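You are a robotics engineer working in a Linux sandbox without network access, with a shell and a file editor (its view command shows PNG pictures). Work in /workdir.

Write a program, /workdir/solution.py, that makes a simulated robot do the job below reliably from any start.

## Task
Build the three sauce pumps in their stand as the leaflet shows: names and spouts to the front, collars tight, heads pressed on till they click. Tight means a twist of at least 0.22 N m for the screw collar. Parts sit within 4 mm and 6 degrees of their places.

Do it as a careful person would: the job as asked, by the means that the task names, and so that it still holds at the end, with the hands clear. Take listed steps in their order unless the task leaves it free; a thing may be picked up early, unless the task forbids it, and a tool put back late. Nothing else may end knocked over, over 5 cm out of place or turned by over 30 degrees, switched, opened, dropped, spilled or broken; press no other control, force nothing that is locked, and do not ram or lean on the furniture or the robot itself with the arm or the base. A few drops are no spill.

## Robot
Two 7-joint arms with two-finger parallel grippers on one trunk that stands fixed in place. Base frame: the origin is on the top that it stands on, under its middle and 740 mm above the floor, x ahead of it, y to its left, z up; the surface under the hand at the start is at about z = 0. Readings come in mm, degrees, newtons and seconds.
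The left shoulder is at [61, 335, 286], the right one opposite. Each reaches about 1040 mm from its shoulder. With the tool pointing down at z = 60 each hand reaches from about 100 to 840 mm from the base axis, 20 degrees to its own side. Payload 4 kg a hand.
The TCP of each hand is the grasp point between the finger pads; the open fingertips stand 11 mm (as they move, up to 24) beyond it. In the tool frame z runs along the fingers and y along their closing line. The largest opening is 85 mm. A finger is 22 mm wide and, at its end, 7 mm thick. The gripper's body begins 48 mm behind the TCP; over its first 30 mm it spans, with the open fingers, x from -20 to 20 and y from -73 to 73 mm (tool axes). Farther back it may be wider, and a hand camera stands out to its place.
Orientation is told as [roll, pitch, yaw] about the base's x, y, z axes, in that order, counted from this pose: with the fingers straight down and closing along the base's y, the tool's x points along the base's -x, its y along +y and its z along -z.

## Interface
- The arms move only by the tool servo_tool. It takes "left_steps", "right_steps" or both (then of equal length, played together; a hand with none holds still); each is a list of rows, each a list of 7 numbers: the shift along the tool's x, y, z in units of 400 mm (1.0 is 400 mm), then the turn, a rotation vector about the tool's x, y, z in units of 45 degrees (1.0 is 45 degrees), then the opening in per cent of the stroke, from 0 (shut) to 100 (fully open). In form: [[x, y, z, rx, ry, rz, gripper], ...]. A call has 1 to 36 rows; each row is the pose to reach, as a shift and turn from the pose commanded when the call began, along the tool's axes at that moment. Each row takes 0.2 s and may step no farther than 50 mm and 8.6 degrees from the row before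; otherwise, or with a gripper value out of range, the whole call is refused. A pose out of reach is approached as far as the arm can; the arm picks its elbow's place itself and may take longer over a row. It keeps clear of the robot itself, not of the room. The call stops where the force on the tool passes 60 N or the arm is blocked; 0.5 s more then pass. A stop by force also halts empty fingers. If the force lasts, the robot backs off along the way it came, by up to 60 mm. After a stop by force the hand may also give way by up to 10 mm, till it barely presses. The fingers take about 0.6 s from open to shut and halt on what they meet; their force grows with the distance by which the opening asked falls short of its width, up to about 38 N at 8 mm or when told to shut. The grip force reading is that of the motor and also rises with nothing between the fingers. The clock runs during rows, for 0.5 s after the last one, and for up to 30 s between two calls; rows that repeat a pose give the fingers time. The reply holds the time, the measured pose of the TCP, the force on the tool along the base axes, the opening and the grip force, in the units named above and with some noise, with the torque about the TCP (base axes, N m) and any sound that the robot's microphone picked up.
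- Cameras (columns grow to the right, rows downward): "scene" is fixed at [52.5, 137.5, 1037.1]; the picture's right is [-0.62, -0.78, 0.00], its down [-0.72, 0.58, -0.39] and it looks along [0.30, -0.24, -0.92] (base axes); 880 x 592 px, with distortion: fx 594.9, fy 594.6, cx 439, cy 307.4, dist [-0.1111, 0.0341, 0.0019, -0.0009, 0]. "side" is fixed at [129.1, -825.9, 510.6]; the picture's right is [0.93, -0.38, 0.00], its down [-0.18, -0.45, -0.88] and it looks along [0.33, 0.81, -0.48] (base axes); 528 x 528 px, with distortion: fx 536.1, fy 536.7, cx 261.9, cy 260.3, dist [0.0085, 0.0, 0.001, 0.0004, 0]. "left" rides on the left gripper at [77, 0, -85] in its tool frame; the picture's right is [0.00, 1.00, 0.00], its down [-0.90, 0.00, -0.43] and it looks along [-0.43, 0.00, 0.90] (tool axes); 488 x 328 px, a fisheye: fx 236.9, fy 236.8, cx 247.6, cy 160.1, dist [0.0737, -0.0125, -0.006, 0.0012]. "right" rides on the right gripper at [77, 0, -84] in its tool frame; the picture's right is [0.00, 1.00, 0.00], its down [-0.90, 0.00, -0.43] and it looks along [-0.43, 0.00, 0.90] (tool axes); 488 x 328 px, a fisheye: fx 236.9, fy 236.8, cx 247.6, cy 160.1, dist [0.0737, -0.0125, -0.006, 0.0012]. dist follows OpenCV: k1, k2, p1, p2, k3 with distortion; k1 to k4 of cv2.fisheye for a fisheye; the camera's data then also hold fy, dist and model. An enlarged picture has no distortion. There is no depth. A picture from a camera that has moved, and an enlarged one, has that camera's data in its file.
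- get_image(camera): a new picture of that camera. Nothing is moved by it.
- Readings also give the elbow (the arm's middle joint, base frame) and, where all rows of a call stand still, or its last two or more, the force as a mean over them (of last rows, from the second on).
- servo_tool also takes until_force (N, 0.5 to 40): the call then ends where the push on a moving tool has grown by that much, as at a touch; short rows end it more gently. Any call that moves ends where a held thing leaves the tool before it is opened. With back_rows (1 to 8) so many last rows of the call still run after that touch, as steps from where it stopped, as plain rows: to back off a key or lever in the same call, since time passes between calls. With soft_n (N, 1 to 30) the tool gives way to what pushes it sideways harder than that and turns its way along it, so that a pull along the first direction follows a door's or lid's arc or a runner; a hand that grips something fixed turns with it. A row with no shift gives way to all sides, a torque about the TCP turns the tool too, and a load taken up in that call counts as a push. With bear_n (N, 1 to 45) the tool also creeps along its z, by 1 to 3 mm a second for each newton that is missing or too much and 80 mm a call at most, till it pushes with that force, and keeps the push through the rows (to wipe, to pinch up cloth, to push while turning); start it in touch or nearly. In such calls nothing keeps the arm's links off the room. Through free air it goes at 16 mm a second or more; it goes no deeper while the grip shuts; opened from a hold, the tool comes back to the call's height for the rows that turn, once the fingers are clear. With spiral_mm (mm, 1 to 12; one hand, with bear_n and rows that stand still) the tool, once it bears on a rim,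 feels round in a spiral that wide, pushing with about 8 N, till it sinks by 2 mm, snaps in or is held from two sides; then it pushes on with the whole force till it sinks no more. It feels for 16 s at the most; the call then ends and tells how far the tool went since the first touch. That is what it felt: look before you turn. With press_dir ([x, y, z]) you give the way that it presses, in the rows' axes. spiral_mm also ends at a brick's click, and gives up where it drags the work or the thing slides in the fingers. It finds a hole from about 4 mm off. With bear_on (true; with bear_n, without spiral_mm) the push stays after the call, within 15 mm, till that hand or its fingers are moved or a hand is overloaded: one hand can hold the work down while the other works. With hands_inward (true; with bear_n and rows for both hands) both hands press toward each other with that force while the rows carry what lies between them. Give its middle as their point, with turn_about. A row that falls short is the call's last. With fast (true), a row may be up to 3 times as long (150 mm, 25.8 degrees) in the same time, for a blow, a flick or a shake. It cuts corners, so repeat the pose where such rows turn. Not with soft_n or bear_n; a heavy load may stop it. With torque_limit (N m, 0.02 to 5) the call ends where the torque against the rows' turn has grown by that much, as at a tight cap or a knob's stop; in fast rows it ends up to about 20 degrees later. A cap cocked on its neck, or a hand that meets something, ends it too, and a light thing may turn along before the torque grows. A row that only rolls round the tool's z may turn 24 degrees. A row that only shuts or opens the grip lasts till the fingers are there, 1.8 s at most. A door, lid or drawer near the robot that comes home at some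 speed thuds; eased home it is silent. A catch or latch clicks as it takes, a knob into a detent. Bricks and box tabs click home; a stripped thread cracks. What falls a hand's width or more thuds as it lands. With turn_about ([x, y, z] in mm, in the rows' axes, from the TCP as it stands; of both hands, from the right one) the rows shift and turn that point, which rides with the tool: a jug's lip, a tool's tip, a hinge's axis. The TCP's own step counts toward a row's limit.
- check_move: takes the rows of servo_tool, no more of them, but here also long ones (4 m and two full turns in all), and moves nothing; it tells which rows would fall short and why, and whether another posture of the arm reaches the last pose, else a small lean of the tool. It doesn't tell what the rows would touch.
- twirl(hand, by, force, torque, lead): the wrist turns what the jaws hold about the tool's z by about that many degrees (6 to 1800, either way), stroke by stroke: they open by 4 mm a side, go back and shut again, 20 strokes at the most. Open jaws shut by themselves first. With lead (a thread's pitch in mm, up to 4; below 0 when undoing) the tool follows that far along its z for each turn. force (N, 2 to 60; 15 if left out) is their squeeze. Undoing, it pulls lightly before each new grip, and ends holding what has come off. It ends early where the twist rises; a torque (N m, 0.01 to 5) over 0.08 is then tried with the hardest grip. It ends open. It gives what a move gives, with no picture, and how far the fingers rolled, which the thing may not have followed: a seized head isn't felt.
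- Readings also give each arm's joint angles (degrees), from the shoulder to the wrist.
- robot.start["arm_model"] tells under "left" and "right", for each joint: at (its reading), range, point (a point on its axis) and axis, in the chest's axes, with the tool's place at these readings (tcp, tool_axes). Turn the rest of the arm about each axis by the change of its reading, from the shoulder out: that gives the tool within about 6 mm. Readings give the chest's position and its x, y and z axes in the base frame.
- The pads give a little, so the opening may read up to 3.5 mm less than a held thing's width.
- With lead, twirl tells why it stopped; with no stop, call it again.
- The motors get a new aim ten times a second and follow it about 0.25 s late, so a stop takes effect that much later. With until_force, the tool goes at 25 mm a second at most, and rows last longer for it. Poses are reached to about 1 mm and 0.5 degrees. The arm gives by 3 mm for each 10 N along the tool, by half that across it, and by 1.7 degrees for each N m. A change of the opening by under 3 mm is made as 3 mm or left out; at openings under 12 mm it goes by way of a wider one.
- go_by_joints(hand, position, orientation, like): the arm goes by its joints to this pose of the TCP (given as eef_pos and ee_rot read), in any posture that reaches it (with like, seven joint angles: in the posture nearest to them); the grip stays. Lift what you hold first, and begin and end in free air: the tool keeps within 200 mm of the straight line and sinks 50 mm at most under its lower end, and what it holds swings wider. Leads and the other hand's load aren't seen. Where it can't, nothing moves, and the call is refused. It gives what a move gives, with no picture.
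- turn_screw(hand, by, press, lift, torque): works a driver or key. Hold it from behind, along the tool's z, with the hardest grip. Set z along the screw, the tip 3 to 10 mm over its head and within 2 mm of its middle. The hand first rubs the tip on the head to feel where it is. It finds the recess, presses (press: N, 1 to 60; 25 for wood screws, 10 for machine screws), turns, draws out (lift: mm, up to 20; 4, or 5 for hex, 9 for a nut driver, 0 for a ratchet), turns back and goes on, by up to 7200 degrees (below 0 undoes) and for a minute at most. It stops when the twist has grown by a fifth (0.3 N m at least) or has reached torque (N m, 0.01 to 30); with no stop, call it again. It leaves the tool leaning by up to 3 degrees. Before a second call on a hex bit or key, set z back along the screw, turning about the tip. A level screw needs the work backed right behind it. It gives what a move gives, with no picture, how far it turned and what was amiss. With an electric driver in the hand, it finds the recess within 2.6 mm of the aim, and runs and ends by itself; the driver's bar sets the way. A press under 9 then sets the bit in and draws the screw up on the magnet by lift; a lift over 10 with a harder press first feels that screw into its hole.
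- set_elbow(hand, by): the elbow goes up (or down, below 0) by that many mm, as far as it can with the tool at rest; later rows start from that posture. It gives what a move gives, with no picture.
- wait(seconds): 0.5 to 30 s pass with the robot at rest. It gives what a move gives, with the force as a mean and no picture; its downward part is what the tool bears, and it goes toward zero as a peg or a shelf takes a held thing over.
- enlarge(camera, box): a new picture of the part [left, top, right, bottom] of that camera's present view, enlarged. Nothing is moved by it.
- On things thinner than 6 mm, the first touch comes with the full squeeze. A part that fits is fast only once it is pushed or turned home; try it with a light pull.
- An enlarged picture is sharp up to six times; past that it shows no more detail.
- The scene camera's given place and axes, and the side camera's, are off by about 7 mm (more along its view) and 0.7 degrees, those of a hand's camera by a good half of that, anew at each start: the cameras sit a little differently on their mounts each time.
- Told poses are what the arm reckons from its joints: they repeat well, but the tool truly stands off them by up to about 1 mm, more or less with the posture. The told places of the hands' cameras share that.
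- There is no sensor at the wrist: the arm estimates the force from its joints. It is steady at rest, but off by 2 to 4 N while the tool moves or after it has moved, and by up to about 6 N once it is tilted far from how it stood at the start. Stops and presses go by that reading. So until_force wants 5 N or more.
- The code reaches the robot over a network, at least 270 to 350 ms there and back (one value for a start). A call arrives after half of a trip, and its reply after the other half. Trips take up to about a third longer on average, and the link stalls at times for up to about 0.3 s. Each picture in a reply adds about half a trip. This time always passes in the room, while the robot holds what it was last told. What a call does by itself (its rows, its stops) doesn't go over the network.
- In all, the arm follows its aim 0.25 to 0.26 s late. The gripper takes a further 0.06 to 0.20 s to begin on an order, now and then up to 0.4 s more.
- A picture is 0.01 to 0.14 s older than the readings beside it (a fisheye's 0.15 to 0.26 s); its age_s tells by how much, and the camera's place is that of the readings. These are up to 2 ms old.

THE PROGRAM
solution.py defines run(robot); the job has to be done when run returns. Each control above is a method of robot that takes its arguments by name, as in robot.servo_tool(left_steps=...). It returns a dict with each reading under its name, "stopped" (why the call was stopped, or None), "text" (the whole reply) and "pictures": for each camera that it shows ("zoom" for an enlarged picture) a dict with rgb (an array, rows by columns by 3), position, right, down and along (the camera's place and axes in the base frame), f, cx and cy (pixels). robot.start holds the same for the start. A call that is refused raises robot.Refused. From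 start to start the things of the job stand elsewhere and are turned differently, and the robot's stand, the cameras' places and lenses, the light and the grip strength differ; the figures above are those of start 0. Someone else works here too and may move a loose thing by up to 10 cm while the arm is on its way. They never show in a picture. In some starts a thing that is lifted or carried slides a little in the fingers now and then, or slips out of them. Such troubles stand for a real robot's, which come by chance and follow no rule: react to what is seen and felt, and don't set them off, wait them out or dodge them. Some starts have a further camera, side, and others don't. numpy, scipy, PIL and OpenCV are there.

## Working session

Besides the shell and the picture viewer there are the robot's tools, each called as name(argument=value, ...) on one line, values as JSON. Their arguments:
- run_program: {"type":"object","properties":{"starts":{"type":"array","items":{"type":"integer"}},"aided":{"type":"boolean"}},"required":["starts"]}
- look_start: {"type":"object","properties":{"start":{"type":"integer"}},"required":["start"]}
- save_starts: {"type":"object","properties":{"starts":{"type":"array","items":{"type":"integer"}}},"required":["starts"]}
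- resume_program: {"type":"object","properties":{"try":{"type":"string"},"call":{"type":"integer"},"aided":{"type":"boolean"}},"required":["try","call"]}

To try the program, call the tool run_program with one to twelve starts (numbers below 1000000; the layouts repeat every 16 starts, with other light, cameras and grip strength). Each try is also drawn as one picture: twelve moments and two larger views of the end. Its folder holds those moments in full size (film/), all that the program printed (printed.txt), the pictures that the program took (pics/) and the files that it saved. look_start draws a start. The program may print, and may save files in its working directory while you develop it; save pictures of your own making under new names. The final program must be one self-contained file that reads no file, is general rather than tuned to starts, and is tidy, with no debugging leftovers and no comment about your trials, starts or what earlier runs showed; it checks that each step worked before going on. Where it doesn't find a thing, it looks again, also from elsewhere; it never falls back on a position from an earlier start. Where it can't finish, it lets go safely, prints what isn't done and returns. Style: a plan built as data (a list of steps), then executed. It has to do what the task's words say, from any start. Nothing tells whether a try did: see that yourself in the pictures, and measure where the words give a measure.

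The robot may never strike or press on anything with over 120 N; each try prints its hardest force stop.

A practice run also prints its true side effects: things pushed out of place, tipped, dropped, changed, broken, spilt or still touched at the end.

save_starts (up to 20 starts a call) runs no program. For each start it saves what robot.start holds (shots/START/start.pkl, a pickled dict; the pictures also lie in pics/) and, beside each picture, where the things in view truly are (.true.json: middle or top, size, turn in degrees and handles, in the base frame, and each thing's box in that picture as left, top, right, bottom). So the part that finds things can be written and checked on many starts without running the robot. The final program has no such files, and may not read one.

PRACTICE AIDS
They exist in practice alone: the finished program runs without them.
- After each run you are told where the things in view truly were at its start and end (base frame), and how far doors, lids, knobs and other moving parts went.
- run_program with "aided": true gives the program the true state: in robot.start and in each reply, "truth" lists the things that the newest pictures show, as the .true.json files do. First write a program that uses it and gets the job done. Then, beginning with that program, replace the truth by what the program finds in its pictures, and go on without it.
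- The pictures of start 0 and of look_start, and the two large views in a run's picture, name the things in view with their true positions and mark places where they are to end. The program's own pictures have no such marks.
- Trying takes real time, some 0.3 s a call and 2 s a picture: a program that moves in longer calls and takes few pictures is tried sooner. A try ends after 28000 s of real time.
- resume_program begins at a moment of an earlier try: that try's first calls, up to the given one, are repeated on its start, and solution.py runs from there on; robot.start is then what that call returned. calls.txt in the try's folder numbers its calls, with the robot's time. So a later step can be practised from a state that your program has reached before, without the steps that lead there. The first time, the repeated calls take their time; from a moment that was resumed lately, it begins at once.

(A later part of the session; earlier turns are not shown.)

View /workdir/dev/o.png

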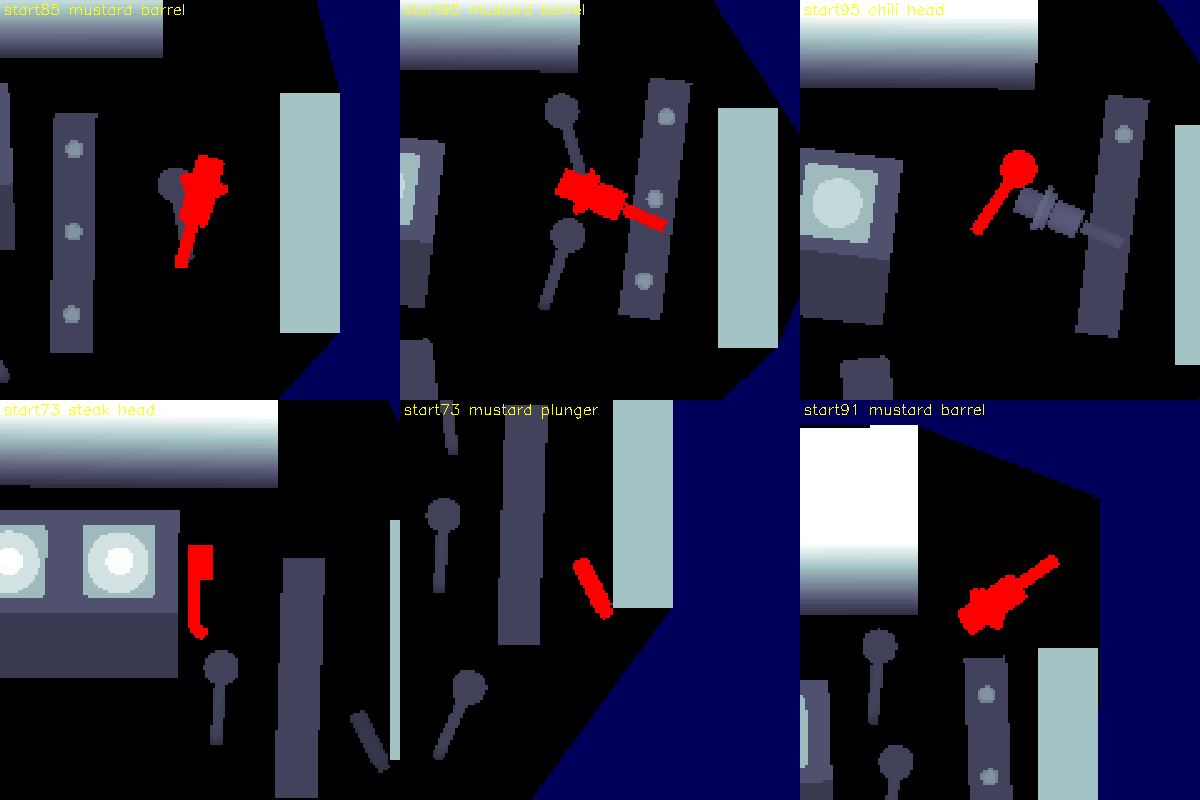

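```bash
cd /workdir && wc -l dev/src/*.py && cat dev/mk.sh && cat dev/src/h_job.py
```

```text
   67 dev/src/a_geom.py
  193 dev/src/b_model.py
  179 dev/src/c_see.py
   80 dev/src/c_seek.py
  139 dev/src/c_sfind.py
   62 dev/src/d_kin.py
  109 dev/src/e_room.py
  171 dev/src/f_arm.py
  107 dev/src/g_hold.py
  660 dev/src/h_job.py
 1767 total
cd /workdir && cat dev/src/*.py "$@" > solution.py && python3 -m py_compile solution.py && wc -l solution.py


# ------------------------------------------------------------------------------- the plan

@dataclass(frozen=True)
class Step:
    """One part of the leaflet: what it is, where it goes in the stand, and how it's made fast."""
    kind: str
    name: str
    pump: str
    place: tuple
    fastening: str = ""

    def __str__(self):
        return f"{self.pump} {self.kind}"


PUMPS = (("steak", -PITCH), ("chili", 0.0), ("mustard", PITCH))
LAYERS = (("crock", ""), ("barrel", ""), ("collar", "screw"), ("plunger", "push"), ("head", "push"))
PLAN = [*(Step(kind, sauce if kind == "crock" else kind, sauce, (POCKET_X, y, HOLDS[kind].seat), fastening)
          for kind, fastening in LAYERS for sauce, y in PUMPS),
        Step("pan", "pan", "drip", (RECESS_X, 0.0, RECESS_FLOOR))]

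# How each kind of part can lie on the table, and how a head is let go so that it tips over toward its foot.
RESTS = {"crock": (frame(), frame(z=28, pitch=90)),
         "barrel": (frame(), frame(z=3.9, pitch=78.2)),
         "collar": (frame(), frame(z=17, pitch=180), frame(z=23.6, pitch=90)),
         "plunger": (frame(), frame(z=6, pitch=90)),
         "head": (frame(), frame(z=13, roll=90) @ frame(yaw=-9), frame(z=13, roll=-90) @ frame(yaw=9),
                  frame(z=21, pitch=3.5, roll=180)),
         "pan": (frame(),)}
TIPPED = {"head": tuple(frame(z=19.5, roll=roll) @ frame(z=-13.8) for roll in (35, -35, 125, -125))}

# How a part can shift between the pads: degrees of freedom, slides, swings, and by how much its fit must be better.
SLIPS = (((1, 2, 5), (0,), (0,), 0),
         ((0, 1, 2, 5), (0, -4, 4, -8, 8), (0,), 0.12),
         ((0, 1, 2, 4), (0, -6, 6), (0, -13, 13), 0.2))

GUIDES = {"barrel": "crock", "collar": "barrel", "plunger": "barrel", "head": "plunger"}
TIGHT_TORQUE, THREAD_PITCH = 0.3, 3.0
ASIDE, HEIGHT, ANGLE = 3.8, 2.8, 5.0  # how far a part may be from its seat
ATTEMPTS, SEEN = 8, 0.4
PARKING = {"left": 42, "right": -45}
SURVEY = {"left": (-50, -20, 10), "right": (-75, -45, -15, 15, 45, 75)}
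ORBIT = ((55, 150, 100), (100, 200, 130), (150, 150, -10), (-150, 220, 30), (-100, 150, 110), (-55, 220, 40))


# ------------------------------------------------------------------------------ the bench

class Bench:
    """The arms and what is known of the table: finding things and getting about."""

    def __init__(self, robot):
        self.arms = [Arm(robot, side) for side in ("left", "right")]
        self.kit, self.worktop = [], np.empty((0, 3))

    @property
    def stand(self):
        return self.kit[0]

    def room(self, *without):
        away = [*without, *(arm.load for arm in self.arms)]
        return Room([part for part in self.kit if part not in away], self.worktop)

    def nearest_arm(self, spot):
        """The arm that has a spot most nearly in the middle of its reach, and the spot's bearing from it."""
        arm = min(self.arms, key=lambda arm: abs(norm(spot - SHOULDER[arm.side][:2]) - 420))
        return arm, polar(arm.side, frame(*spot) @ DOWN)[0]

    def park(self, arm):
        goal = around(arm.side, PARKING[arm.side], 420, 320)
        if norm((arm.pose - goal)[:3, 3]) > 20:
            arm.travel(goal, self.room())

    def go(self, arm, goal):
        for other in self.arms:
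            if other is not arm:
                self.park(other)
        arm.travel(goal, self.room())

    def vantages(self, arm, poses):
        """Those of some tool poses that are clear and easy to take, with their costs; earlier ones cost less."""
        room, body = self.room(), arm.body
        costs = [strain(arm.side, pose, body, room) + 4 * rank if room.gap(moved(pose, body)) >= 8 else np.inf
                 for rank, pose in enumerate(poses)]
        return [(cost, arm, pose) for cost, pose in zip(costs, poses) if cost < 65]

    def take(self, vantages):
        """Goes to the best of some vantages that can be reached; returns the arm that did, if any."""
        for _, arm, pose in sorted(vantages, key=lambda vantage: vantage[0])[:3]:
            with suppress(Blocked):
                self.go(arm, pose)
                return arm
        return None

    def peek(self, arm, tool, height):
        """Goes over a tool pose, set back so that the camera looks straight at what lies under it."""
        room = self.room()
        poses = [raised(tool, height) @ frame(height * max(-tool[2, 0], 0) - back) for back in (60, 45, 25, 0)]
        poses = [raised(pose, max(room.lift(moved(pose, arm.body)), 0)) for pose in poses]
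        if not self.take(self.vantages(arm, poses)):
            self.go(arm, poses[-1])

    def scan(self, radius=420):
        """Views of the whole table from high above."""
        views = []
        for arm in self.arms:
            for bearing in SURVEY[arm.side]:
                with suppress(Blocked):
                    self.go(arm, around(arm.side, bearing, radius, 320))
                    views += [arm.picture([30, 0, 260, 230]), arm.picture([228, 0, 458, 230])]
        return views

    def orbit(self, arm, centre):
        """Views of one spot from all round it."""
        bearing, views = polar(arm.side, frame(*centre) @ DOWN)[0], []
        for turn, height, back in ORBIT:
            poses = [frame(*centre, height + extra, bearing + turn) @ frame(-back) @ DOWN for extra in (0, 40, 80)]
            if self.take(self.vantages(arm, poses)):
                views += [arm.look(moved(frame(*centre), rod(radius, 0, 20).cloud(30))) for radius in (150, 55)]
        return views

    def survey(self):
        """Finds the kit, and on the way how each camera sits on its hand."""
        for arm in self.arms:
            arm.straighten()
        for radius in (420, 340, 500):
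            scanned = self.scan(radius)
            stand = find_stand(scanned)
            if stand.score > 0.22:
                break
        else:
            raise Setback("the stand is nowhere to be seen")
        self.kit, views = [stand, find_leaflet(stand, scanned)], []
        for arm in sorted(self.arms, key=lambda arm: norm(SHOULDER[arm.side] - stand.pose[:3, 3])):
            spoke = stand.pose[:2, 3] - [20, 0] - SHOULDER[arm.side][:2]
            centre = SHOULDER[arm.side][:2] + spoke * min(1, 540 / norm(spoke))
            close = self.orbit(arm, centre)
            marks = sorted((part for part in self.kit if part.kind not in ("leaflet", "plunger")),
                           key=lambda part: norm(part.pose[:2, 3] - centre))
            calibrate(arm.mount, marks[:3], close)
            views += close + [view for view in scanned if view.mount is arm.mount]
            self.kit = find_kit(stand, views)
            fit([part for part in self.kit if part.kind not in ("leaflet", "plunger")],
                [view for view in views if view.mount is arm.mount], self.kit[1:2], (2, 1.5, 1), mount=arm.mount)
            fit(self.kit[:1] + self.kit[2:], views, self.kit[1:2], (2, 1.5, 1))
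        self.worktop = np.vstack([part.cloud(100) for part in self.kit])

    def refit(self, part, views, spread=3.0, doubt=0.11):
        """Corrects a part's pose from close views; tells whether they show it. A tilt must fit better by doubt."""
        found = best_fit(part, views, self.kit, [start for pose in look_alikes(part) for start in near(pose, spread)])
        if part.kind in ROUND:
            found = best_fit(part, views, self.kit, [found.pose, *all_near(part.pose, 3.6)], reaches=(1.5, 1, 1))
        if len(views) > 1:
            tipped = [found.pose @ frame(z=40) @ twist([0, 0, 0, *turn[:2, 3], 0]) @ frame(z=-40)
                      for turn in near(frame(), 7)]
            higher = best_fit(part, views, self.kit, [raised(found.pose, z) for z in (0, 4, -4)], freedom=UPRIGHT)
            askew = best_fit(part, views, self.kit, tipped, freedom=FREE, reaches=(6, 4, 2.5, 1.5, 1, 1))
            found = max((found, 0), (higher, 0.05), (askew, doubt), key=lambda pair: pair[0].score - pair[1])[0]
        if found.score > SEEN:
            part.pose, part.score = found.pose, found.score
        return found.score > SEEN

    def lose(self, part, reason):
        part.score, part.misses = 0, (*part.misses, part.pose)
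        raise Setback(reason)

    def seek(self, part, *places):
        """Finds a lost part, which may also be at one of some places."""
        last, doubtful = part.pose, (*places, *part.misses)
        for finds in self.sightings(part, places):
            finds.sort(key=lambda found: 0.25 * sum(norm((found.pose - pose)[:3, 3]) < 8 for pose in doubtful)
                       - found.score)
            for found in finds[:4]:
                part.pose = found.pose
                if self.inspect(part):
                    return
            part.pose = last
        raise Setback("it is nowhere to be seen")

    def sightings(self, part, places):
        """What may be a lost part: first in views round its last place, then in views of the whole table."""
        known = [other for other in self.kit if other is not part]
        rests = RESTS[part.kind] + (frame(z=RACKED),) * (part.kind == "plunger")

        def lying(centre, half):
            sweep = Sweep(views, centre, half, STOCK[part.kind].cell)
            return [found for found in find(part.kind, sweep, known, rests) if found.name == part.name]

        views = self.overview(part.pose[:2, 3])
        yield [*find_at(part, views, known, [part.pose, *places]), *lying(part.pose[:2, 3], 170),
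               *find_fallen(part, views, known, self.room(part))]
        views += self.scan(460)
        yield lying(self.stand.pose[:2, 3], 540)

    def inspect(self, part):
        """Looks closely at a part from two sides and corrects its pose; tells whether it is there."""
        middle, views = part.cloud(100).mean(0), []
        arm, bearing = self.nearest_arm(middle[:2])
        for turns in ((50, 20, -60), (130, 160, 90)):
            poses = [frame(*middle, bearing + turn) @ frame(-45, 0, height) @ DOWN
                     for height in (100, 150, 220) for turn in turns]
            if self.take(self.vantages(arm, poses)):
                views.append(arm.look(part.cloud(100)))
        return bool(views) and self.refit(part, views, 5)

    def seek_stand(self):
        """Finds the stand anew, and with it what has been built in it."""
        views = self.overview(self.stand.pose[:2, 3])
        built = [part for part in self.kit[1:] if part.kind in HOLDS and part.pose[2, 3] > 4
                 and norm((part.pose - self.stand.pose)[:2, 3]) < 110]
        starts = [self.stand.pose, find_stand(views, self.stand.pose[:2, 3], 280).pose]
        found = best_fit(self.stand, views, [], starts, reaches=(6, 4, 2, 1.5, 1))
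        for part in [*built, self.stand]:
            part.pose = found.pose @ inv(self.stand.pose) @ part.pose
        self.stand.score = found.score

    def overview(self, spot):
        """Views of a spot and its surroundings from three sides."""
        arm, bearing = self.nearest_arm(spot)
        radius, arm.opening, views = norm(spot - SHOULDER[arm.side][:2]), STROKE, []
        for turn in (50, 130, -90):
            poses = [around(arm.side, bearing, reach, height, turn) for height in (230, 320)
                     for reach in (np.clip(radius, 300, 620), np.clip(radius, 350, 500))]
            if self.take(self.vantages(arm, poses)):
                views += [arm.picture([40, 0, 280, 240]), arm.picture([208, 0, 448, 240])]
        return views

    def find_name(self, crock):
        """Looks at a crock's faces and turns its frame so that x points out of the one with the name."""
        arms = sorted(self.arms, key=lambda arm: abs(norm(crock.pose[:2, 3] - SHOULDER[arm.side][:2]) - 430))
        strokes = np.full(4, np.nan)
        for arm in arms:
            arm.opening = STROKE
            faces = {quarter: crock.pose @ frame(yaw=90 * quarter) for quarter in np.flatnonzero(np.isnan(strokes))}
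            for quarter in sorted(faces, key=lambda q: polar(arm.side, faces[q] @ frame(70, 0, 100, 180) @ DOWN)[5]):
                poses = [faces[quarter] @ frame(yaw=skew) @ frame(out, 0, height, 180) @ DOWN
                         for out, height in ((70, 110), (30, 120), (60, 180), (-5, 140)) for skew in (0, 30, -30)]
                if self.take(self.vantages(arm, poses)):
                    view = arm.look(crock.cloud(100))
                    if not self.refit(crock, [view]):
                        self.lose(crock, "it is not where it was")
                    strokes[quarter] = lettering(crock.pose @ frame(yaw=90 * quarter), view, self.kit)
            seen = np.sort(strokes[~np.isnan(strokes)])
            if len(seen) > 1 and seen[-1] > max(2 * seen[-2], 0.13):
                crock.pose = crock.pose @ frame(yaw=90 * np.nanargmax(strokes))
                return True
        return False


# -------------------------------------------------------------------------------- the job

@dataclass(frozen=True, eq=False)
class Way:
    """A way to carry a part: with which arm, gripped how, and to which pose."""
    cost: float
    arm: Arm
    width: float
    opening: float
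    grasp: np.ndarray
    goal: np.ndarray


class Job(Bench):
    """Carries out the plan."""

    def __init__(self, robot):
        super().__init__(robot)
        self.parts, self.named, self.fast, self.tried = {}, set(), set(), []

    def persist(self, title, action, *arguments):
        """Does something, with fresh attempts after setbacks; tells whether it is done."""
        self.tried = []
        for _ in range(ATTEMPTS):
            try:
                action(*arguments)
                return True
            except Setback as setback:
                print(f"{title}: {setback}")
        return False

    def attempt(self, step):
        part = self.part_for(step)
        self.let_go()
        if self.stand.score == 0:
            self.seek_stand()
        if part.score == 0:
            self.seek(part, raised(self.seat(step), HOLDS[part.kind].perch))
            self.named.discard(part)
            self.fast.discard(step)
        if part.kind == "crock" and part not in self.named:
            self.stand_up(part)
            if not self.find_name(part):
                self.move_aside(part)
                raise Setback("its name can't be made out where it stood")
            self.named.add(part)
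        if step not in self.fast and not self.is_in(step):
            way = self.handy_way(part, lambda part: alike(part.kind, self.seat(step)))
            self.pick(part, way)
            self.set_in(step, way.arm, inv(self.seat(step)) @ way.goal)
        if step.fastening and step not in self.fast:
< truncated lines 315-361 >
        return sorted(ways, key=lambda way: way.cost)

    def passable(self, part, ways):
        """The first of some ways on which the arm has room to carry the part, if there is one."""
        room = self.room(part)
        for way in ways[:30]:
            body = np.vstack([cloud_of(gripper(round(way.width)), 12),
                              moved(inv(way.grasp), cloud_of(part.solids, 12))])
            goal = raised(way.goal @ way.grasp, HOLDS[part.kind].entry + 24)
            if route(way.arm.side, part.pose @ way.grasp, goal, room, body, SLIDE, 0, CARRYING_STEP):
                return way
        return None

    def free_places(self, part, rests):
        """Poses for a part on open table, within easy reach of an arm."""
        room, places = self.room(part), []
        spots = np.array(list(itertools.product(range(180, 520, 20), range(-760, 400, 20))), float)
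        reach = np.array([np.abs(norm(spots - SHOULDER[arm.side][:2], axis=1) - 420) for arm in self.arms])
        merit = (np.minimum(room.space(spots), 130) - 0.25 * reach.min(0)
                 - 0.05 * norm(spots - part.pose[:2, 3], axis=1))
        for _ in range(3):
            spot = spots[np.argmax(merit)]
            merit[norm(spots - spot, axis=1) < 80] = -np.inf
            for rest, yaw in itertools.product(rests, range(0, 360, 30)):
                middle = replace(part, pose=rest).cloud(100).mean(0)
                place = frame(*spot, yaw=yaw) @ frame(*-middle[:2]) @ rest
                if room.gap(replace(part, pose=place).cloud(8) * [1, 1, 0] + [0, 0, 2]) >= 8:
                    places.append(place)
        return places

    def carry(self, part, way):
        self.pick(part, way)
        self.put_down(way.arm, way.goal)

    def make_room(self):
        """Moves the heads that the growing pumps would hem in to open table, while that is easy."""
        poses, later = {part: part.pose for part in self.kit}, {}
        for step in PLAN:
            part = self.part_for(step)
            if step.kind == "head" and part.score:
                later[part] = self.outlook(part, part.pose, lambda part: alike("head", self.seat(step)))
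            part.pose = self.seat(step)
        for part in self.kit:
            part.pose = poses.get(part, self.stand.pose)
        for part in later:
            if later[part] > 15 + self.outlook(part, part.pose, self.upright_places):
                self.persist("moving a head aside", self.move_aside, part)

    def upright_places(self, part):
        return self.free_places(part, [frame()])

    def move_aside(self, part):
        self.let_go()
        if part.score == 0:
            self.seek(part)
        self.carry(part, self.handy_way(part, self.upright_places))

    def stand_up(self, part):
        """Sets a part that has fallen over on its foot again."""
        if lean_of(part.pose) > 8:
            self.carry(part, self.handy_way(part, self.upright_places))

    def handy_way(self, part, goals_of):
        """The best way to one of a part's goals; if there is none, it is laid down anew so that there is."""
        for _ in range(3):
            way = self.passable(part, self.ways(part, goals_of(part)))
            if way:
                return way
            places = self.free_places(part, RESTS[part.kind] + TIPPED.get(part.kind, ()))
            ways = self.ways(part, places, *(hold for kind, hold in MAKESHIFTS
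                                             if kind == part.kind and lean_of(part.pose) > 8))
            distinct = {id(way.goal): way for way in reversed(ways)}.values()
            ways = sorted(distinct, key=lambda way: way.cost + self.outlook(part, way.goal, goals_of))
            way = self.passable(part, ways)
            if not way:
                break
            self.carry(part, way)
            if part.score == 0:
                self.seek(part)
        part.score = 0
        raise Setback("no hand can take it as it lies")

    def outlook(self, part, pose, goals_of):
        """The cost of carrying a part to one of its goals from another pose."""
        here, part.pose = part.pose, pose
        ways = self.ways(part, goals_of(part))
        part.pose = here
        return ways[0].cost if ways else 1000 + 5 * lean_of(pose)

    def pick(self, part, way):
        arm, grasp, before = way.arm, way.grasp, part.pose
        self.tried.append((arm, part.pose @ grasp))
        arm.opening = way.opening
        self.peek(arm, part.pose @ grasp, 60)
        views = [arm.look(part.cloud(100))]
        seen = self.refit(part, views, 5)
        if seen:
            arm.travel(raised(part.pose @ grasp, 45), self.room(part))
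            views.append(arm.look(part.cloud(100)))
        if not (seen and self.refit(part, views)):
            self.tried.pop()
            self.lose(part, "it is not where it was")
        if norm(motion_of(inv(before) @ part.pose)) > 9:
            self.tried.pop()
            raise Setback("it lies otherwise than it seemed")
        tool, part.tone = part.pose @ grasp, tint(part, views, self.kit)
        arm.align(tool, 16)
        if arm.lower(tool) < 2.5:
            arm.open(0)
            if max(way.width - 3.5, 1) < arm.width < way.width + 3.5:
                error = (inv(tool) @ arm.pose)[:3, 3]
                arm.load, arm.grasp = part, grasp @ frame(error[0], 0, error[2])
                part.pose = arm.pose @ inv(arm.grasp)
                return self.draw_out(arm)
            arm.open(way.opening)
        arm.shift([0, 0, 50])
        raise Setback("the fingers did not close on it")

    # Setting down

    def set_in(self, step, arm, turn):
        hold, guide = HOLDS[step.kind], self.guide(step)
        tool = lambda back=0.0: self.seat(step) @ frame(back) @ turn @ arm.grasp
        left = lambda: (arm.pose - tool())[2, 3]
        for trial in range(3):
            self.peek(arm, tool(hold.run_up), hold.entry + 20)
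            view = arm.look(guide.cloud(100))
            if not self.refit(guide, [view], 2) and view.shows(guide.cloud(6), [arm.load]).mean() > 0.2:
                self.stand.score = 0
                raise Setback(f"the {guide.kind} is not where it was")
            arm.travel(raised(tool(hold.run_up), hold.entry + 24), self.room())
            self.mend_grasp(arm, 0.4 if trial else 1)
            arm.align(tool(), hold.entry + 2)
            arm.lower(tool(), 3)
            if step.fastening == "push" and left() < hold.entry + 3:
                self.start_push(step, arm, tool())
            elif left() > hold.snag and not self.mend_grasp(arm):
                arm.feel_round()
            if left() < hold.loose:
                return self.release(arm, raised(self.seat(step) @ turn, max(left(), 0)))
            print(f"{step}: it stops {left():.0f} mm over its seat")
            arm.shift([0, 0, hold.entry + 20 - left()])
            self.draw_out(arm)
        raise Setback("it does not go in")

    def draw_out(self, arm):
        """Takes a held pan that lies under the spouts out to the front, where it can be lifted."""
        hold, points = HOLDS[arm.load.kind], moved(inv(self.stand.pose @ frame(RECESS_X)), arm.load.cloud(100))
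        if hold.run_up and (np.abs(points.mean(0)[:2]) < (45, 230)).all():
            arm.shift([0, 0, max(hold.seat + hold.entry + 16 - points[:, 2].min(), 0)])
            arm.shift(self.stand.pose[:3, 0] * max(hold.run_up - 18 - points[:, 0].min(), 0))

    def start_push(self, step, arm, tool):
        """Presses a held part in. If it gives no way to a light push, it may stand on the rim."""
        left, clicked = arm.press(tool, 24)
        if not clicked and left > HOLDS[step.kind].perch:
            arm.feel_round()
        if not clicked and left > 1.5:
            clicked = arm.press(tool, 45)[1]
        if clicked:
            self.fast.add(step)

    def mend_grasp(self, arm, caution=1.0):
        """Looks whether the load has sunk, slid or swung between the pads, and allows for that."""
        part, closing = arm.load, arm.pose[:3, 1]
        pads = frame(*moved(arm.pose, np.array([0, 0, fingertip(arm.width) - 8])),
                     yaw=np.degrees(np.arctan2(-closing[0], closing[1])))
        corners = part.cloud(100)
        view = arm.look(np.vstack([corners, corners - [0, 0, SLIDE]]))
        best, deepest = replace(part, score=-1), int(corners[:, 2].max() - pads[2, 3]) + 10
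        for freedom, slides, swings, doubt in SLIPS:
            starts = [pads @ frame(slide, 0, -sink, pitch=swing) @ inv(pads) @ part.pose
                      for sink, slide, swing in itertools.product(range(0, deepest, 3), slides, swings)]
            found = best_fit(part, [view], [], starts, freedom=freedom, axes=pads, reaches=(3, 2, 1.5, 1, 1),
                             allowed=lambda copy: (copy.cloud(100) - corners).mean(0)[2] < 6)
            best = max(best, replace(found, score=found.score - doubt), key=lambda copy: copy.score)
        slid = norm(best.cloud(100) - corners, axis=1).max() > caution * HOLDS[part.kind].blur
        if slid:
            part.pose, arm.grasp = best.pose, inv(best.pose) @ arm.pose
        return slid

    def put_down(self, arm, goal):
        self.go(arm, raised(goal @ arm.grasp, SLIDE + 14))
        self.mend_grasp(arm)
        arm.align(goal @ arm.grasp, 6)
        arm.lower(goal @ arm.grasp, 2)
        part = arm.load
        self.release(arm, goal)
        if abs(arm.pose[2, 1]) > 0.5:
            arm.line(arm.pose @ frame(z=-25))
            part.score = 0
        arm.shift([0, 0, 45])

    def release(self, arm, resting):
        arm.load.pose, arm.load = resting, None
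        arm.open(arm.width + 9)

    def let_go(self):
        """Sets what a hand still holds down on the table."""
        for arm in (arm for arm in self.arms if arm.load is not None):
            room, hand = self.room(), cloud_of(gripper(round(arm.width + 8)), 10)
            places = sorted(self.free_places(arm.load, RESTS[arm.load.kind]), key=lambda goal: (
                strain(arm.side, goal @ arm.grasp, hand, room) + lean_of(goal)
                + arm.distance(goal @ arm.grasp) / 20))
            for goal in places[:12:3]:
                with suppress(Blocked):
                    self.put_down(arm, goal)
                    break
            else:
                raise Setback("there is no way to put it down")

    # Making fast

    def upright_tool(self, step, height, opening, turns=ALL_ROUND):
        """An arm and its tool pose straight over a step's seat, as near as may be to how it stands."""
        room, hand, ways = self.room(self.parts[step]), cloud_of(gripper(round(opening)), 10), []
        for arm, turn in itertools.product(self.arms, turns):
            tool = self.seat(step) @ frame(z=height, yaw=turn) @ DOWN
            change = motion_of(inv(arm.pose) @ tool)
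            ways.append((strain(arm.side, tool, hand, room, 30) + norm(change[:3]) / 20 + norm(change[3:]) / 10,
                         arm, tool))
        cost, arm, tool = min(ways, key=lambda way: way[0])
        if cost == np.inf:
            raise Setback("no hand can get at it")
        return arm, tool

    def screw(self, step):
        hold, collar = HOLDS["collar"], self.parts[step]
        arm, tool = self.upright_tool(step, hold.lowest + fingertip(hold.width), hold.width + 12)
        tool = raised(tool, np.clip(self.misfit(step)[1], 0, hold.perch))
        arm.opening = hold.width + 12
        if arm.distance(tool) > 12:
            self.go(arm, raised(tool, 40))
        arm.line(tool, 5, until_force=8)
        arm.line(tool)
        for _ in range(3):
            stopped = arm.call("twirl", hand=arm.side, by=900, force=20, torque=TIGHT_TORQUE, lead=THREAD_PITCH)
            arm.opening = arm.width
            if stopped:
                break
        collar.pose = self.seat(step)
        if "torque" not in (stopped or ""):
            raise Setback(f"it does not come tight: {stopped}")

    def push(self, step):
        """Presses a part home with the shut fingertips."""
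        hold = HOLDS[step.kind]
        arm, tool = self.upright_tool(step, hold.height + fingertip(0), 0)
        self.go(arm, raised(tool, hold.perch + 18))
        arm.open(0)
        arm.align(tool, hold.perch + 4)
        arm.lower(tool, 3)
        left = arm.press(tool, 50)[0]
        arm.shift([0, 0, 25])
        arm.opening = STROKE / 2
        self.parts[step].pose[2, 3] = step.place[2] + max(left, 0)
        if left > 2:
            raise Setback(f"it stays {left:.0f} mm from home")

    def true_up(self, step):
        """Grips a head as it sits on its pump, and turns it till it is upright with its spout to the front."""
        hold, head, seat = HOLDS["head"], self.parts[step], self.seat(step)
        height, opening, askew = hold.lowest + fingertip(hold.width), hold.width + 12, yaw_of(inv(seat) @ head.pose)
        arm, tool = self.upright_tool(step, height, opening, (askew, askew + 180))
        grasp, arm.opening = inv(seat @ frame(yaw=askew)) @ tool, opening
        self.go(arm, raised(head.pose @ grasp, 30))
        arm.align(head.pose @ grasp, 0)
        arm.open(0)
        head.pose = frame(*head.pose[:3, 3], yaw_of(seat))
        arm.line(head.pose @ grasp)
        arm.open(opening)

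    # Checking

    def measure(self, step):
        """Looks at a part from two places; returns its misfit."""
        part = self.parts[step]
        arm, tool = self.upright_tool(step, max(HOLDS[step.kind].height, 150 * (step.kind == "pan")) + 40, 60)
        self.go(arm, tool)
        views = [arm.look(part.cloud(100))]
        self.peek(arm, tool, 20)
        views.append(arm.look(part.cloud(100)))
        seen = self.refit(part, views, doubt=0) if step.kind == "head" else self.refit(part, views)
        if not seen or (step.kind == "pan" and tint(part, views)[0] > STOCK["pan"].light[1]):
            self.lose(part, "it is not seen in its place")
        return self.misfit(step)

    def check(self, step):
        aside, height, angle = self.measure(step)
        for _ in range(2):
            if step.kind == "head" and self.is_in(step) and height < HEIGHT and angle > 3:
                self.true_up(step)
                aside, height, angle = self.measure(step)
        if height > HEIGHT:
            self.fast.discard(step)
        if aside > ASIDE or abs(height) > HEIGHT or angle > ANGLE:
            raise Setback(f"it sits {aside:.0f} mm aside, {height:.0f} mm high and {angle:.0f} degrees off")

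    def withdraw(self):
        self.let_go()
        for arm in self.arms:
            self.park(arm)


def run(robot):
    job, todo = Job(robot), list(PLAN)
    if job.persist("finding the kit", job.survey):
        job.make_room()
        while todo and job.persist(todo[0], job.attempt, todo[0]):
            todo.pop(0)
    job.persist("clearing the hands", job.withdraw)
    print("Not done: " + ", ".join(map(str, todo)) if todo else "All three pumps are built.")
```

```bash
cd /workdir && sed -n 255,320p dev/src/h_job.py; cat dev/log.py; cat dev/x4.py; cat dev/res.py
```

```text
    """A way to carry a part: with which arm, gripped how, and to which pose."""
    cost: float
    arm: Arm
    width: float
    opening: float
    grasp: np.ndarray
    goal: np.ndarray


class Job(Bench):
    """Carries out the plan."""

    def __init__(self, robot):
        super().__init__(robot)
        self.parts, self.named, self.fast, self.tried = {}, set(), set(), []

    def persist(self, title, action, *arguments):
        """Does something, with fresh attempts after setbacks; tells whether it is done."""
        self.tried = []
        for _ in range(ATTEMPTS):
            try:
                action(*arguments)
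                return True
            except Setback as setback:
                print(f"{title}: {setback}")
        return False

    def attempt(self, step):
        part = self.part_for(step)
        self.let_go()
        if self.stand.score == 0:
            self.seek_stand()
        if part.score == 0:
            self.seek(part, raised(self.seat(step), HOLDS[part.kind].perch))
            self.named.discard(part)
            self.fast.discard(step)
        if part.kind == "crock" and part not in self.named:
            self.stand_up(part)
            if not self.find_name(part):
                self.move_aside(part)
                raise Setback("its name can't be made out where it stood")
            self.named.add(part)
        if step not in self.fast and not self.is_in(step):
            way = self.handy_way(part, lambda part: alike(part.kind, self.seat(step)))
            self.pick(part, way)
            self.set_in(step, way.arm, inv(self.seat(step)) @ way.goal)
        if step.fastening and step not in self.fast:
            getattr(self, step.fastening)(step)
            self.fast.add(step)
        self.check(step)

    def part_for(self, step):
        if step not in self.parts:
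            spare = [part for part in self.kit if part.name == step.name and part not in self.parts.values()]
            if not spare:
                spare = [Part(step.kind, self.stand.pose.copy(), name=step.name)]
                self.kit += spare
            self.parts[step] = min(spare, key=lambda part: norm((part.pose - self.stand.pose)[:2, 3]))
        return self.parts[step]

    def guide(self, step):
        """The part that takes this step's part."""
        return next((part for other, part in self.parts.items()
                     if (other.pump, other.kind) == (step.pump, GUIDES.get(step.kind))), self.stand)

    def seat(self, step):


# ---- DEV LOGGING
import pickle, time, builtins, traceback
LOG=open('log.txt','w'); T0=time.time()
def log(*a): builtins.print(*a,file=LOG,flush=True)
def print(*a): builtins.print(*a); log('!!',*a)
np.set_printoptions(precision=1,suppress=True,linewidth=200)
TRUTH=[[]]; OUT=[]; STACK=[]; NC=[0]
KN={'pump stand':'stand','pump barrel':'barrel','pump plunger':'plunger','screw collar':'collar','pump head':'head','drip pan':'pan'}
def tr(part):
    c=[t for t in TRUTH[0] or [] if KN.get(t['name'],'crock')==part.kind]
    if not c: return ''
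    mid=moved(part.pose,np.array({'head':[24,0,10.5]}.get(part.kind,[0,0,part.cloud(100)[:,2].max()*0+max(s.z1 for s in part.solids)/2])))
    t=min(c,key=lambda t:norm(np.array(t['centre'])-mid))
    return ' | true-est %s dyaw %.0f tilt %s z %s'%(np.array(t['centre'])-mid,wrap(t['yaw']-90-yaw_of(part.pose)),t['tilt'],t['foot_top_z'])
def pp(p): return '%s %s yaw %.1f lean %.1f sc %.2f'%(p.name,p.pose[:3,3],yaw_of(p.pose),lean_of(p.pose),p.score)+tr(p)
_call=Arm.call
def call(s,control,**k):
    NC[0]+=1
    r=_call(s,control,**k); rows=k.get(s.side+'_steps')
    log('   #%d'%NC[0],s.side[0],'/'.join(STACK[-2:]),control[:5],len(rows) if rows else '',{a:b for a,b in k.items() if 'steps' not in a and a!='hand'} or '','t %.0f'%s.readings['t'],s.reading('eef_pos'),s.reading('ee_rot'),'F',s.reading('contact_force'),'w',s.width,'q',s.reading('joint angles').round().astype(int),(r or '')[:150])
    ex=[l for l in s.readings['text'].split('\n') if not l.startswith(('left_','right_','t:','chest','truth','stopped in')) and 'joints allow' not in l and not l.endswith('as the arm can: row 1')]
    if ex: log('        ',str(ex)[:400])
    return r
Arm.call=call
def picture(s,box):
    NC[0]+=1
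    r=s.robot.enlarge(camera=s.side,box=[int(v) for v in box]); p=r['pictures']['zoom']; TRUTH[0]=r.get('truth')
    q=dict(p); q['rgb']=cv2.imencode('.jpg',p['rgb'],[1,97,cv2.IMWRITE_JPEG_SAMPLING_FACTOR,cv2.IMWRITE_JPEG_SAMPLING_FACTOR_444])[1]
    OUT.append(dict(n=NC[0],tag='/'.join(STACK),side=s.side,pic=q,tool=s.pose,width=s.width,truth=r.get('truth'),mount=s.mount.copy(),kit=[(p.kind,p.name,p.pose.copy()) for p in JOB[0].kit]))
    log('   #%d'%NC[0],'picture',len(OUT)-1,'f %.0f'%p['f'])
    return View(p,s.mount,s.pose,s.width)
Arm.picture=picture
JOB=[None]
_si=Setback.__init__
def si(s,*a): _si(s,*a); log('  setback',*a)
Setback.__init__=si
def wrapm(cls,name,after=None):
    f=getattr(cls,name)
    def g(s,*a,**k):
        STACK.append(name)
        if cls is not Arm: JOB[0]=s
        try: r=f(s,*a,**k)
        finally: STACK.pop()
        if after: after(s,r,*a)
        return r
    setattr(cls,name,g)
def a_survey(s,r):
    TRUTH[0]=s.arms[0].robot.start.get('truth')
    for a in s.arms: log('mount',a.side,motion_of(a.mount).round(2).tolist())
    for p in s.kit: log('kit',pp(p))
wrapm(Bench,'survey',a_survey)
wrapm(Bench,'refit',lambda s,r,p,v,*a:log('  refit',STACK[-1],len(v),r,pp(p)))
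wrapm(Bench,'seek',lambda s,r,p,*a:log('  seek',pp(p)))
wrapm(Bench,'find_name',lambda s,r,p:log('  named',r,pp(p)))
_let=lettering
def lettering(*a):
    r=_let(*a); log('  strokes %.3f'%r); return r
wrapm(Job,'handy_way',lambda s,r,p,g:log('  way',r.arm.side,'cost %.0f lean %.0f turn %.0f'%(r.cost,180-lean_of(r.grasp),yaw_of(r.grasp@DOWN))))
wrapm(Job,'check',lambda s,r,st:log('  misfit',np.array(s.misfit(st))))
for n in ('orbit','scan','peek','overview','park','inspect'): wrapm(Bench,n)
for n in ('pick','set_in','put_down','screw','push','true_up'): wrapm(Job,n)
wrapm(Job,'mend_grasp',lambda s,r,a,*k:log('  inhand',r,pp(a.load)))
for n in ('align','straighten'): wrapm(Arm,n)
for n in ('lower','press'): wrapm(Arm,n,lambda s,r,*a:log('  ->',r))
_perf=Job.persist
def perf(s,title,*a):
    log('==== STEP',title,'real %.0f'%(time.time()-T0)); return _perf(s,title,*a)
Job.persist=perf
_run=_first=run
def run(robot):
    try: _run(robot)
    except Exception: print(traceback.format_exc())
    import resource; log('end real %.0f cpu %.0f mem %d'%(time.time()-T0,time.process_time(),resource.getrusage(0).ru_maxrss//1024))
    pickle.dump(dict(views=OUT,truth=robot.start.get('truth')),open('data.pkl','wb'))
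def _run(robot):
    job,todo=resumed(robot); step=todo[0]; arm=job.arms[0]
    head=job.part_for(step); plunger=job.guide(step); plunger.pose[:2,3]=469.7,113.7
    def truth(tag):
        T=robot.get_image(camera='scene')['truth']+robot.get_image(camera='left')['truth']
        out=[]
        for n in ('pump head','pump plunger','pump barrel','steak crock'):
            c=[t for t in T if t['name']==n and abs(t['centre'][1]-113)<12]
            if c: out.append('%s %s tilt %s z %s yaw %s'%(n[-7:],c[0]['centre'],c[0]['tilt'],c[0]['foot_top_z'],c[0]['yaw']))
        print(tag,' | '.join(out))
    seat=job.seat(step); arm.opening=0
    tool=seat@frame(z=27,yaw=-15)@DOWN
    truth('held')
    print(arm.press(tool,45)); truth('pressed'); arm.open(35); truth('released')
    head.pose=seat
    job.push(step); truth('pushed')
    def tilt(a,down=0):
        tool=seat@frame(z=27)@DOWN; arm.opening=38
        arm.line(raised(tool,35)); arm.align(tool,0); arm.open(0)
        pivot=seat@frame(z=3)
        arm.line(raised(pivot@frame(pitch=a)@inv(pivot)@tool,-down),2); truth('tilting %s'%a); print(arm.reading('contact_force'),arm.reading('ft_torque'))
        arm.open(38); arm.shift([0,0,35]); truth('tilted %s'%a)
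    tilt(0); tilt(6); tilt(-6); tilt(10,2); tilt(-12); job.push(step); truth('pushed')
"""python dev/res.py RUN STEP [experiment.py]: builds solution.py so that it carries on from that step of that run."""
import sys,re,pickle,base64,subprocess
sys.path.insert(0,'dev')
from off import *
run,title=sys.argv[1:3]
L=open(f'runs/{run}/log.txt').read()
i=L.index('==== STEP '+title)
calls=re.findall(r'^   #(\d+) ([lr]) ',L[:i],re.M); n=int(calls[-1][0])
vs=load2(run); v=[v for v in vs if v['n']>n+1][0]
first=[v for v in vs if not v['tag'].startswith('survey')][0]
mounts={s:[u for u in vs if u['side']==s][-1]['mount'] for s in ('left','right')}
for s in mounts: mounts[s]=twist(eval(re.search(r'mount %s (.*)'%s,L)[1]))
state=dict(kit=v['kit'],first=first['kit'],mounts=mounts,title=title)
open('dev/state.py','w').write('STATE=%r\n'%base64.b64encode(pickle.dumps(state))+'''
import base64
def resumed(robot):
    st=pickle.loads(base64.b64decode(STATE))
    robot.start['pictures']={s:robot.get_image(camera=s)['pictures'][s] for s in ('left','right')}
    job=Job(robot); JOB[0]=job
    job.kit=[Part(k,T,0.5,n) for k,n,T in st['kit']]
    job.worktop=np.vstack([Part(k,T).cloud(100) for k,n,T in st['first']])
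    for a in job.arms: a.mount[:]=st['mounts'][a.side]; a.opening=min(a.width,STROKE)
    k=[str(s) for s in PLAN].index(st['title'])
    for s in PLAN[:k]:
        seat=job.stand.pose@frame(*s.place)
        job.parts[s]=min((p for p in job.kit if p.name==s.name),key=lambda p:norm((p.pose-seat)[:3,3])); job.fast.add(s); job.named.add(job.parts[s])
    return job,PLAN[k:]
def _run(robot):
    job,todo=resumed(robot)
    job.survey=job.make_room=lambda:None
    globals()['Job']=lambda robot:job; globals()['PLAN']=todo
    _first(robot)
''')
subprocess.run('cat dev/log.py dev/state.py %s > dev/app.py; sh dev/mk.sh dev/app.py'%' '.join(sys.argv[3:]),shell=True)
print('resume',run,'call',n)
```

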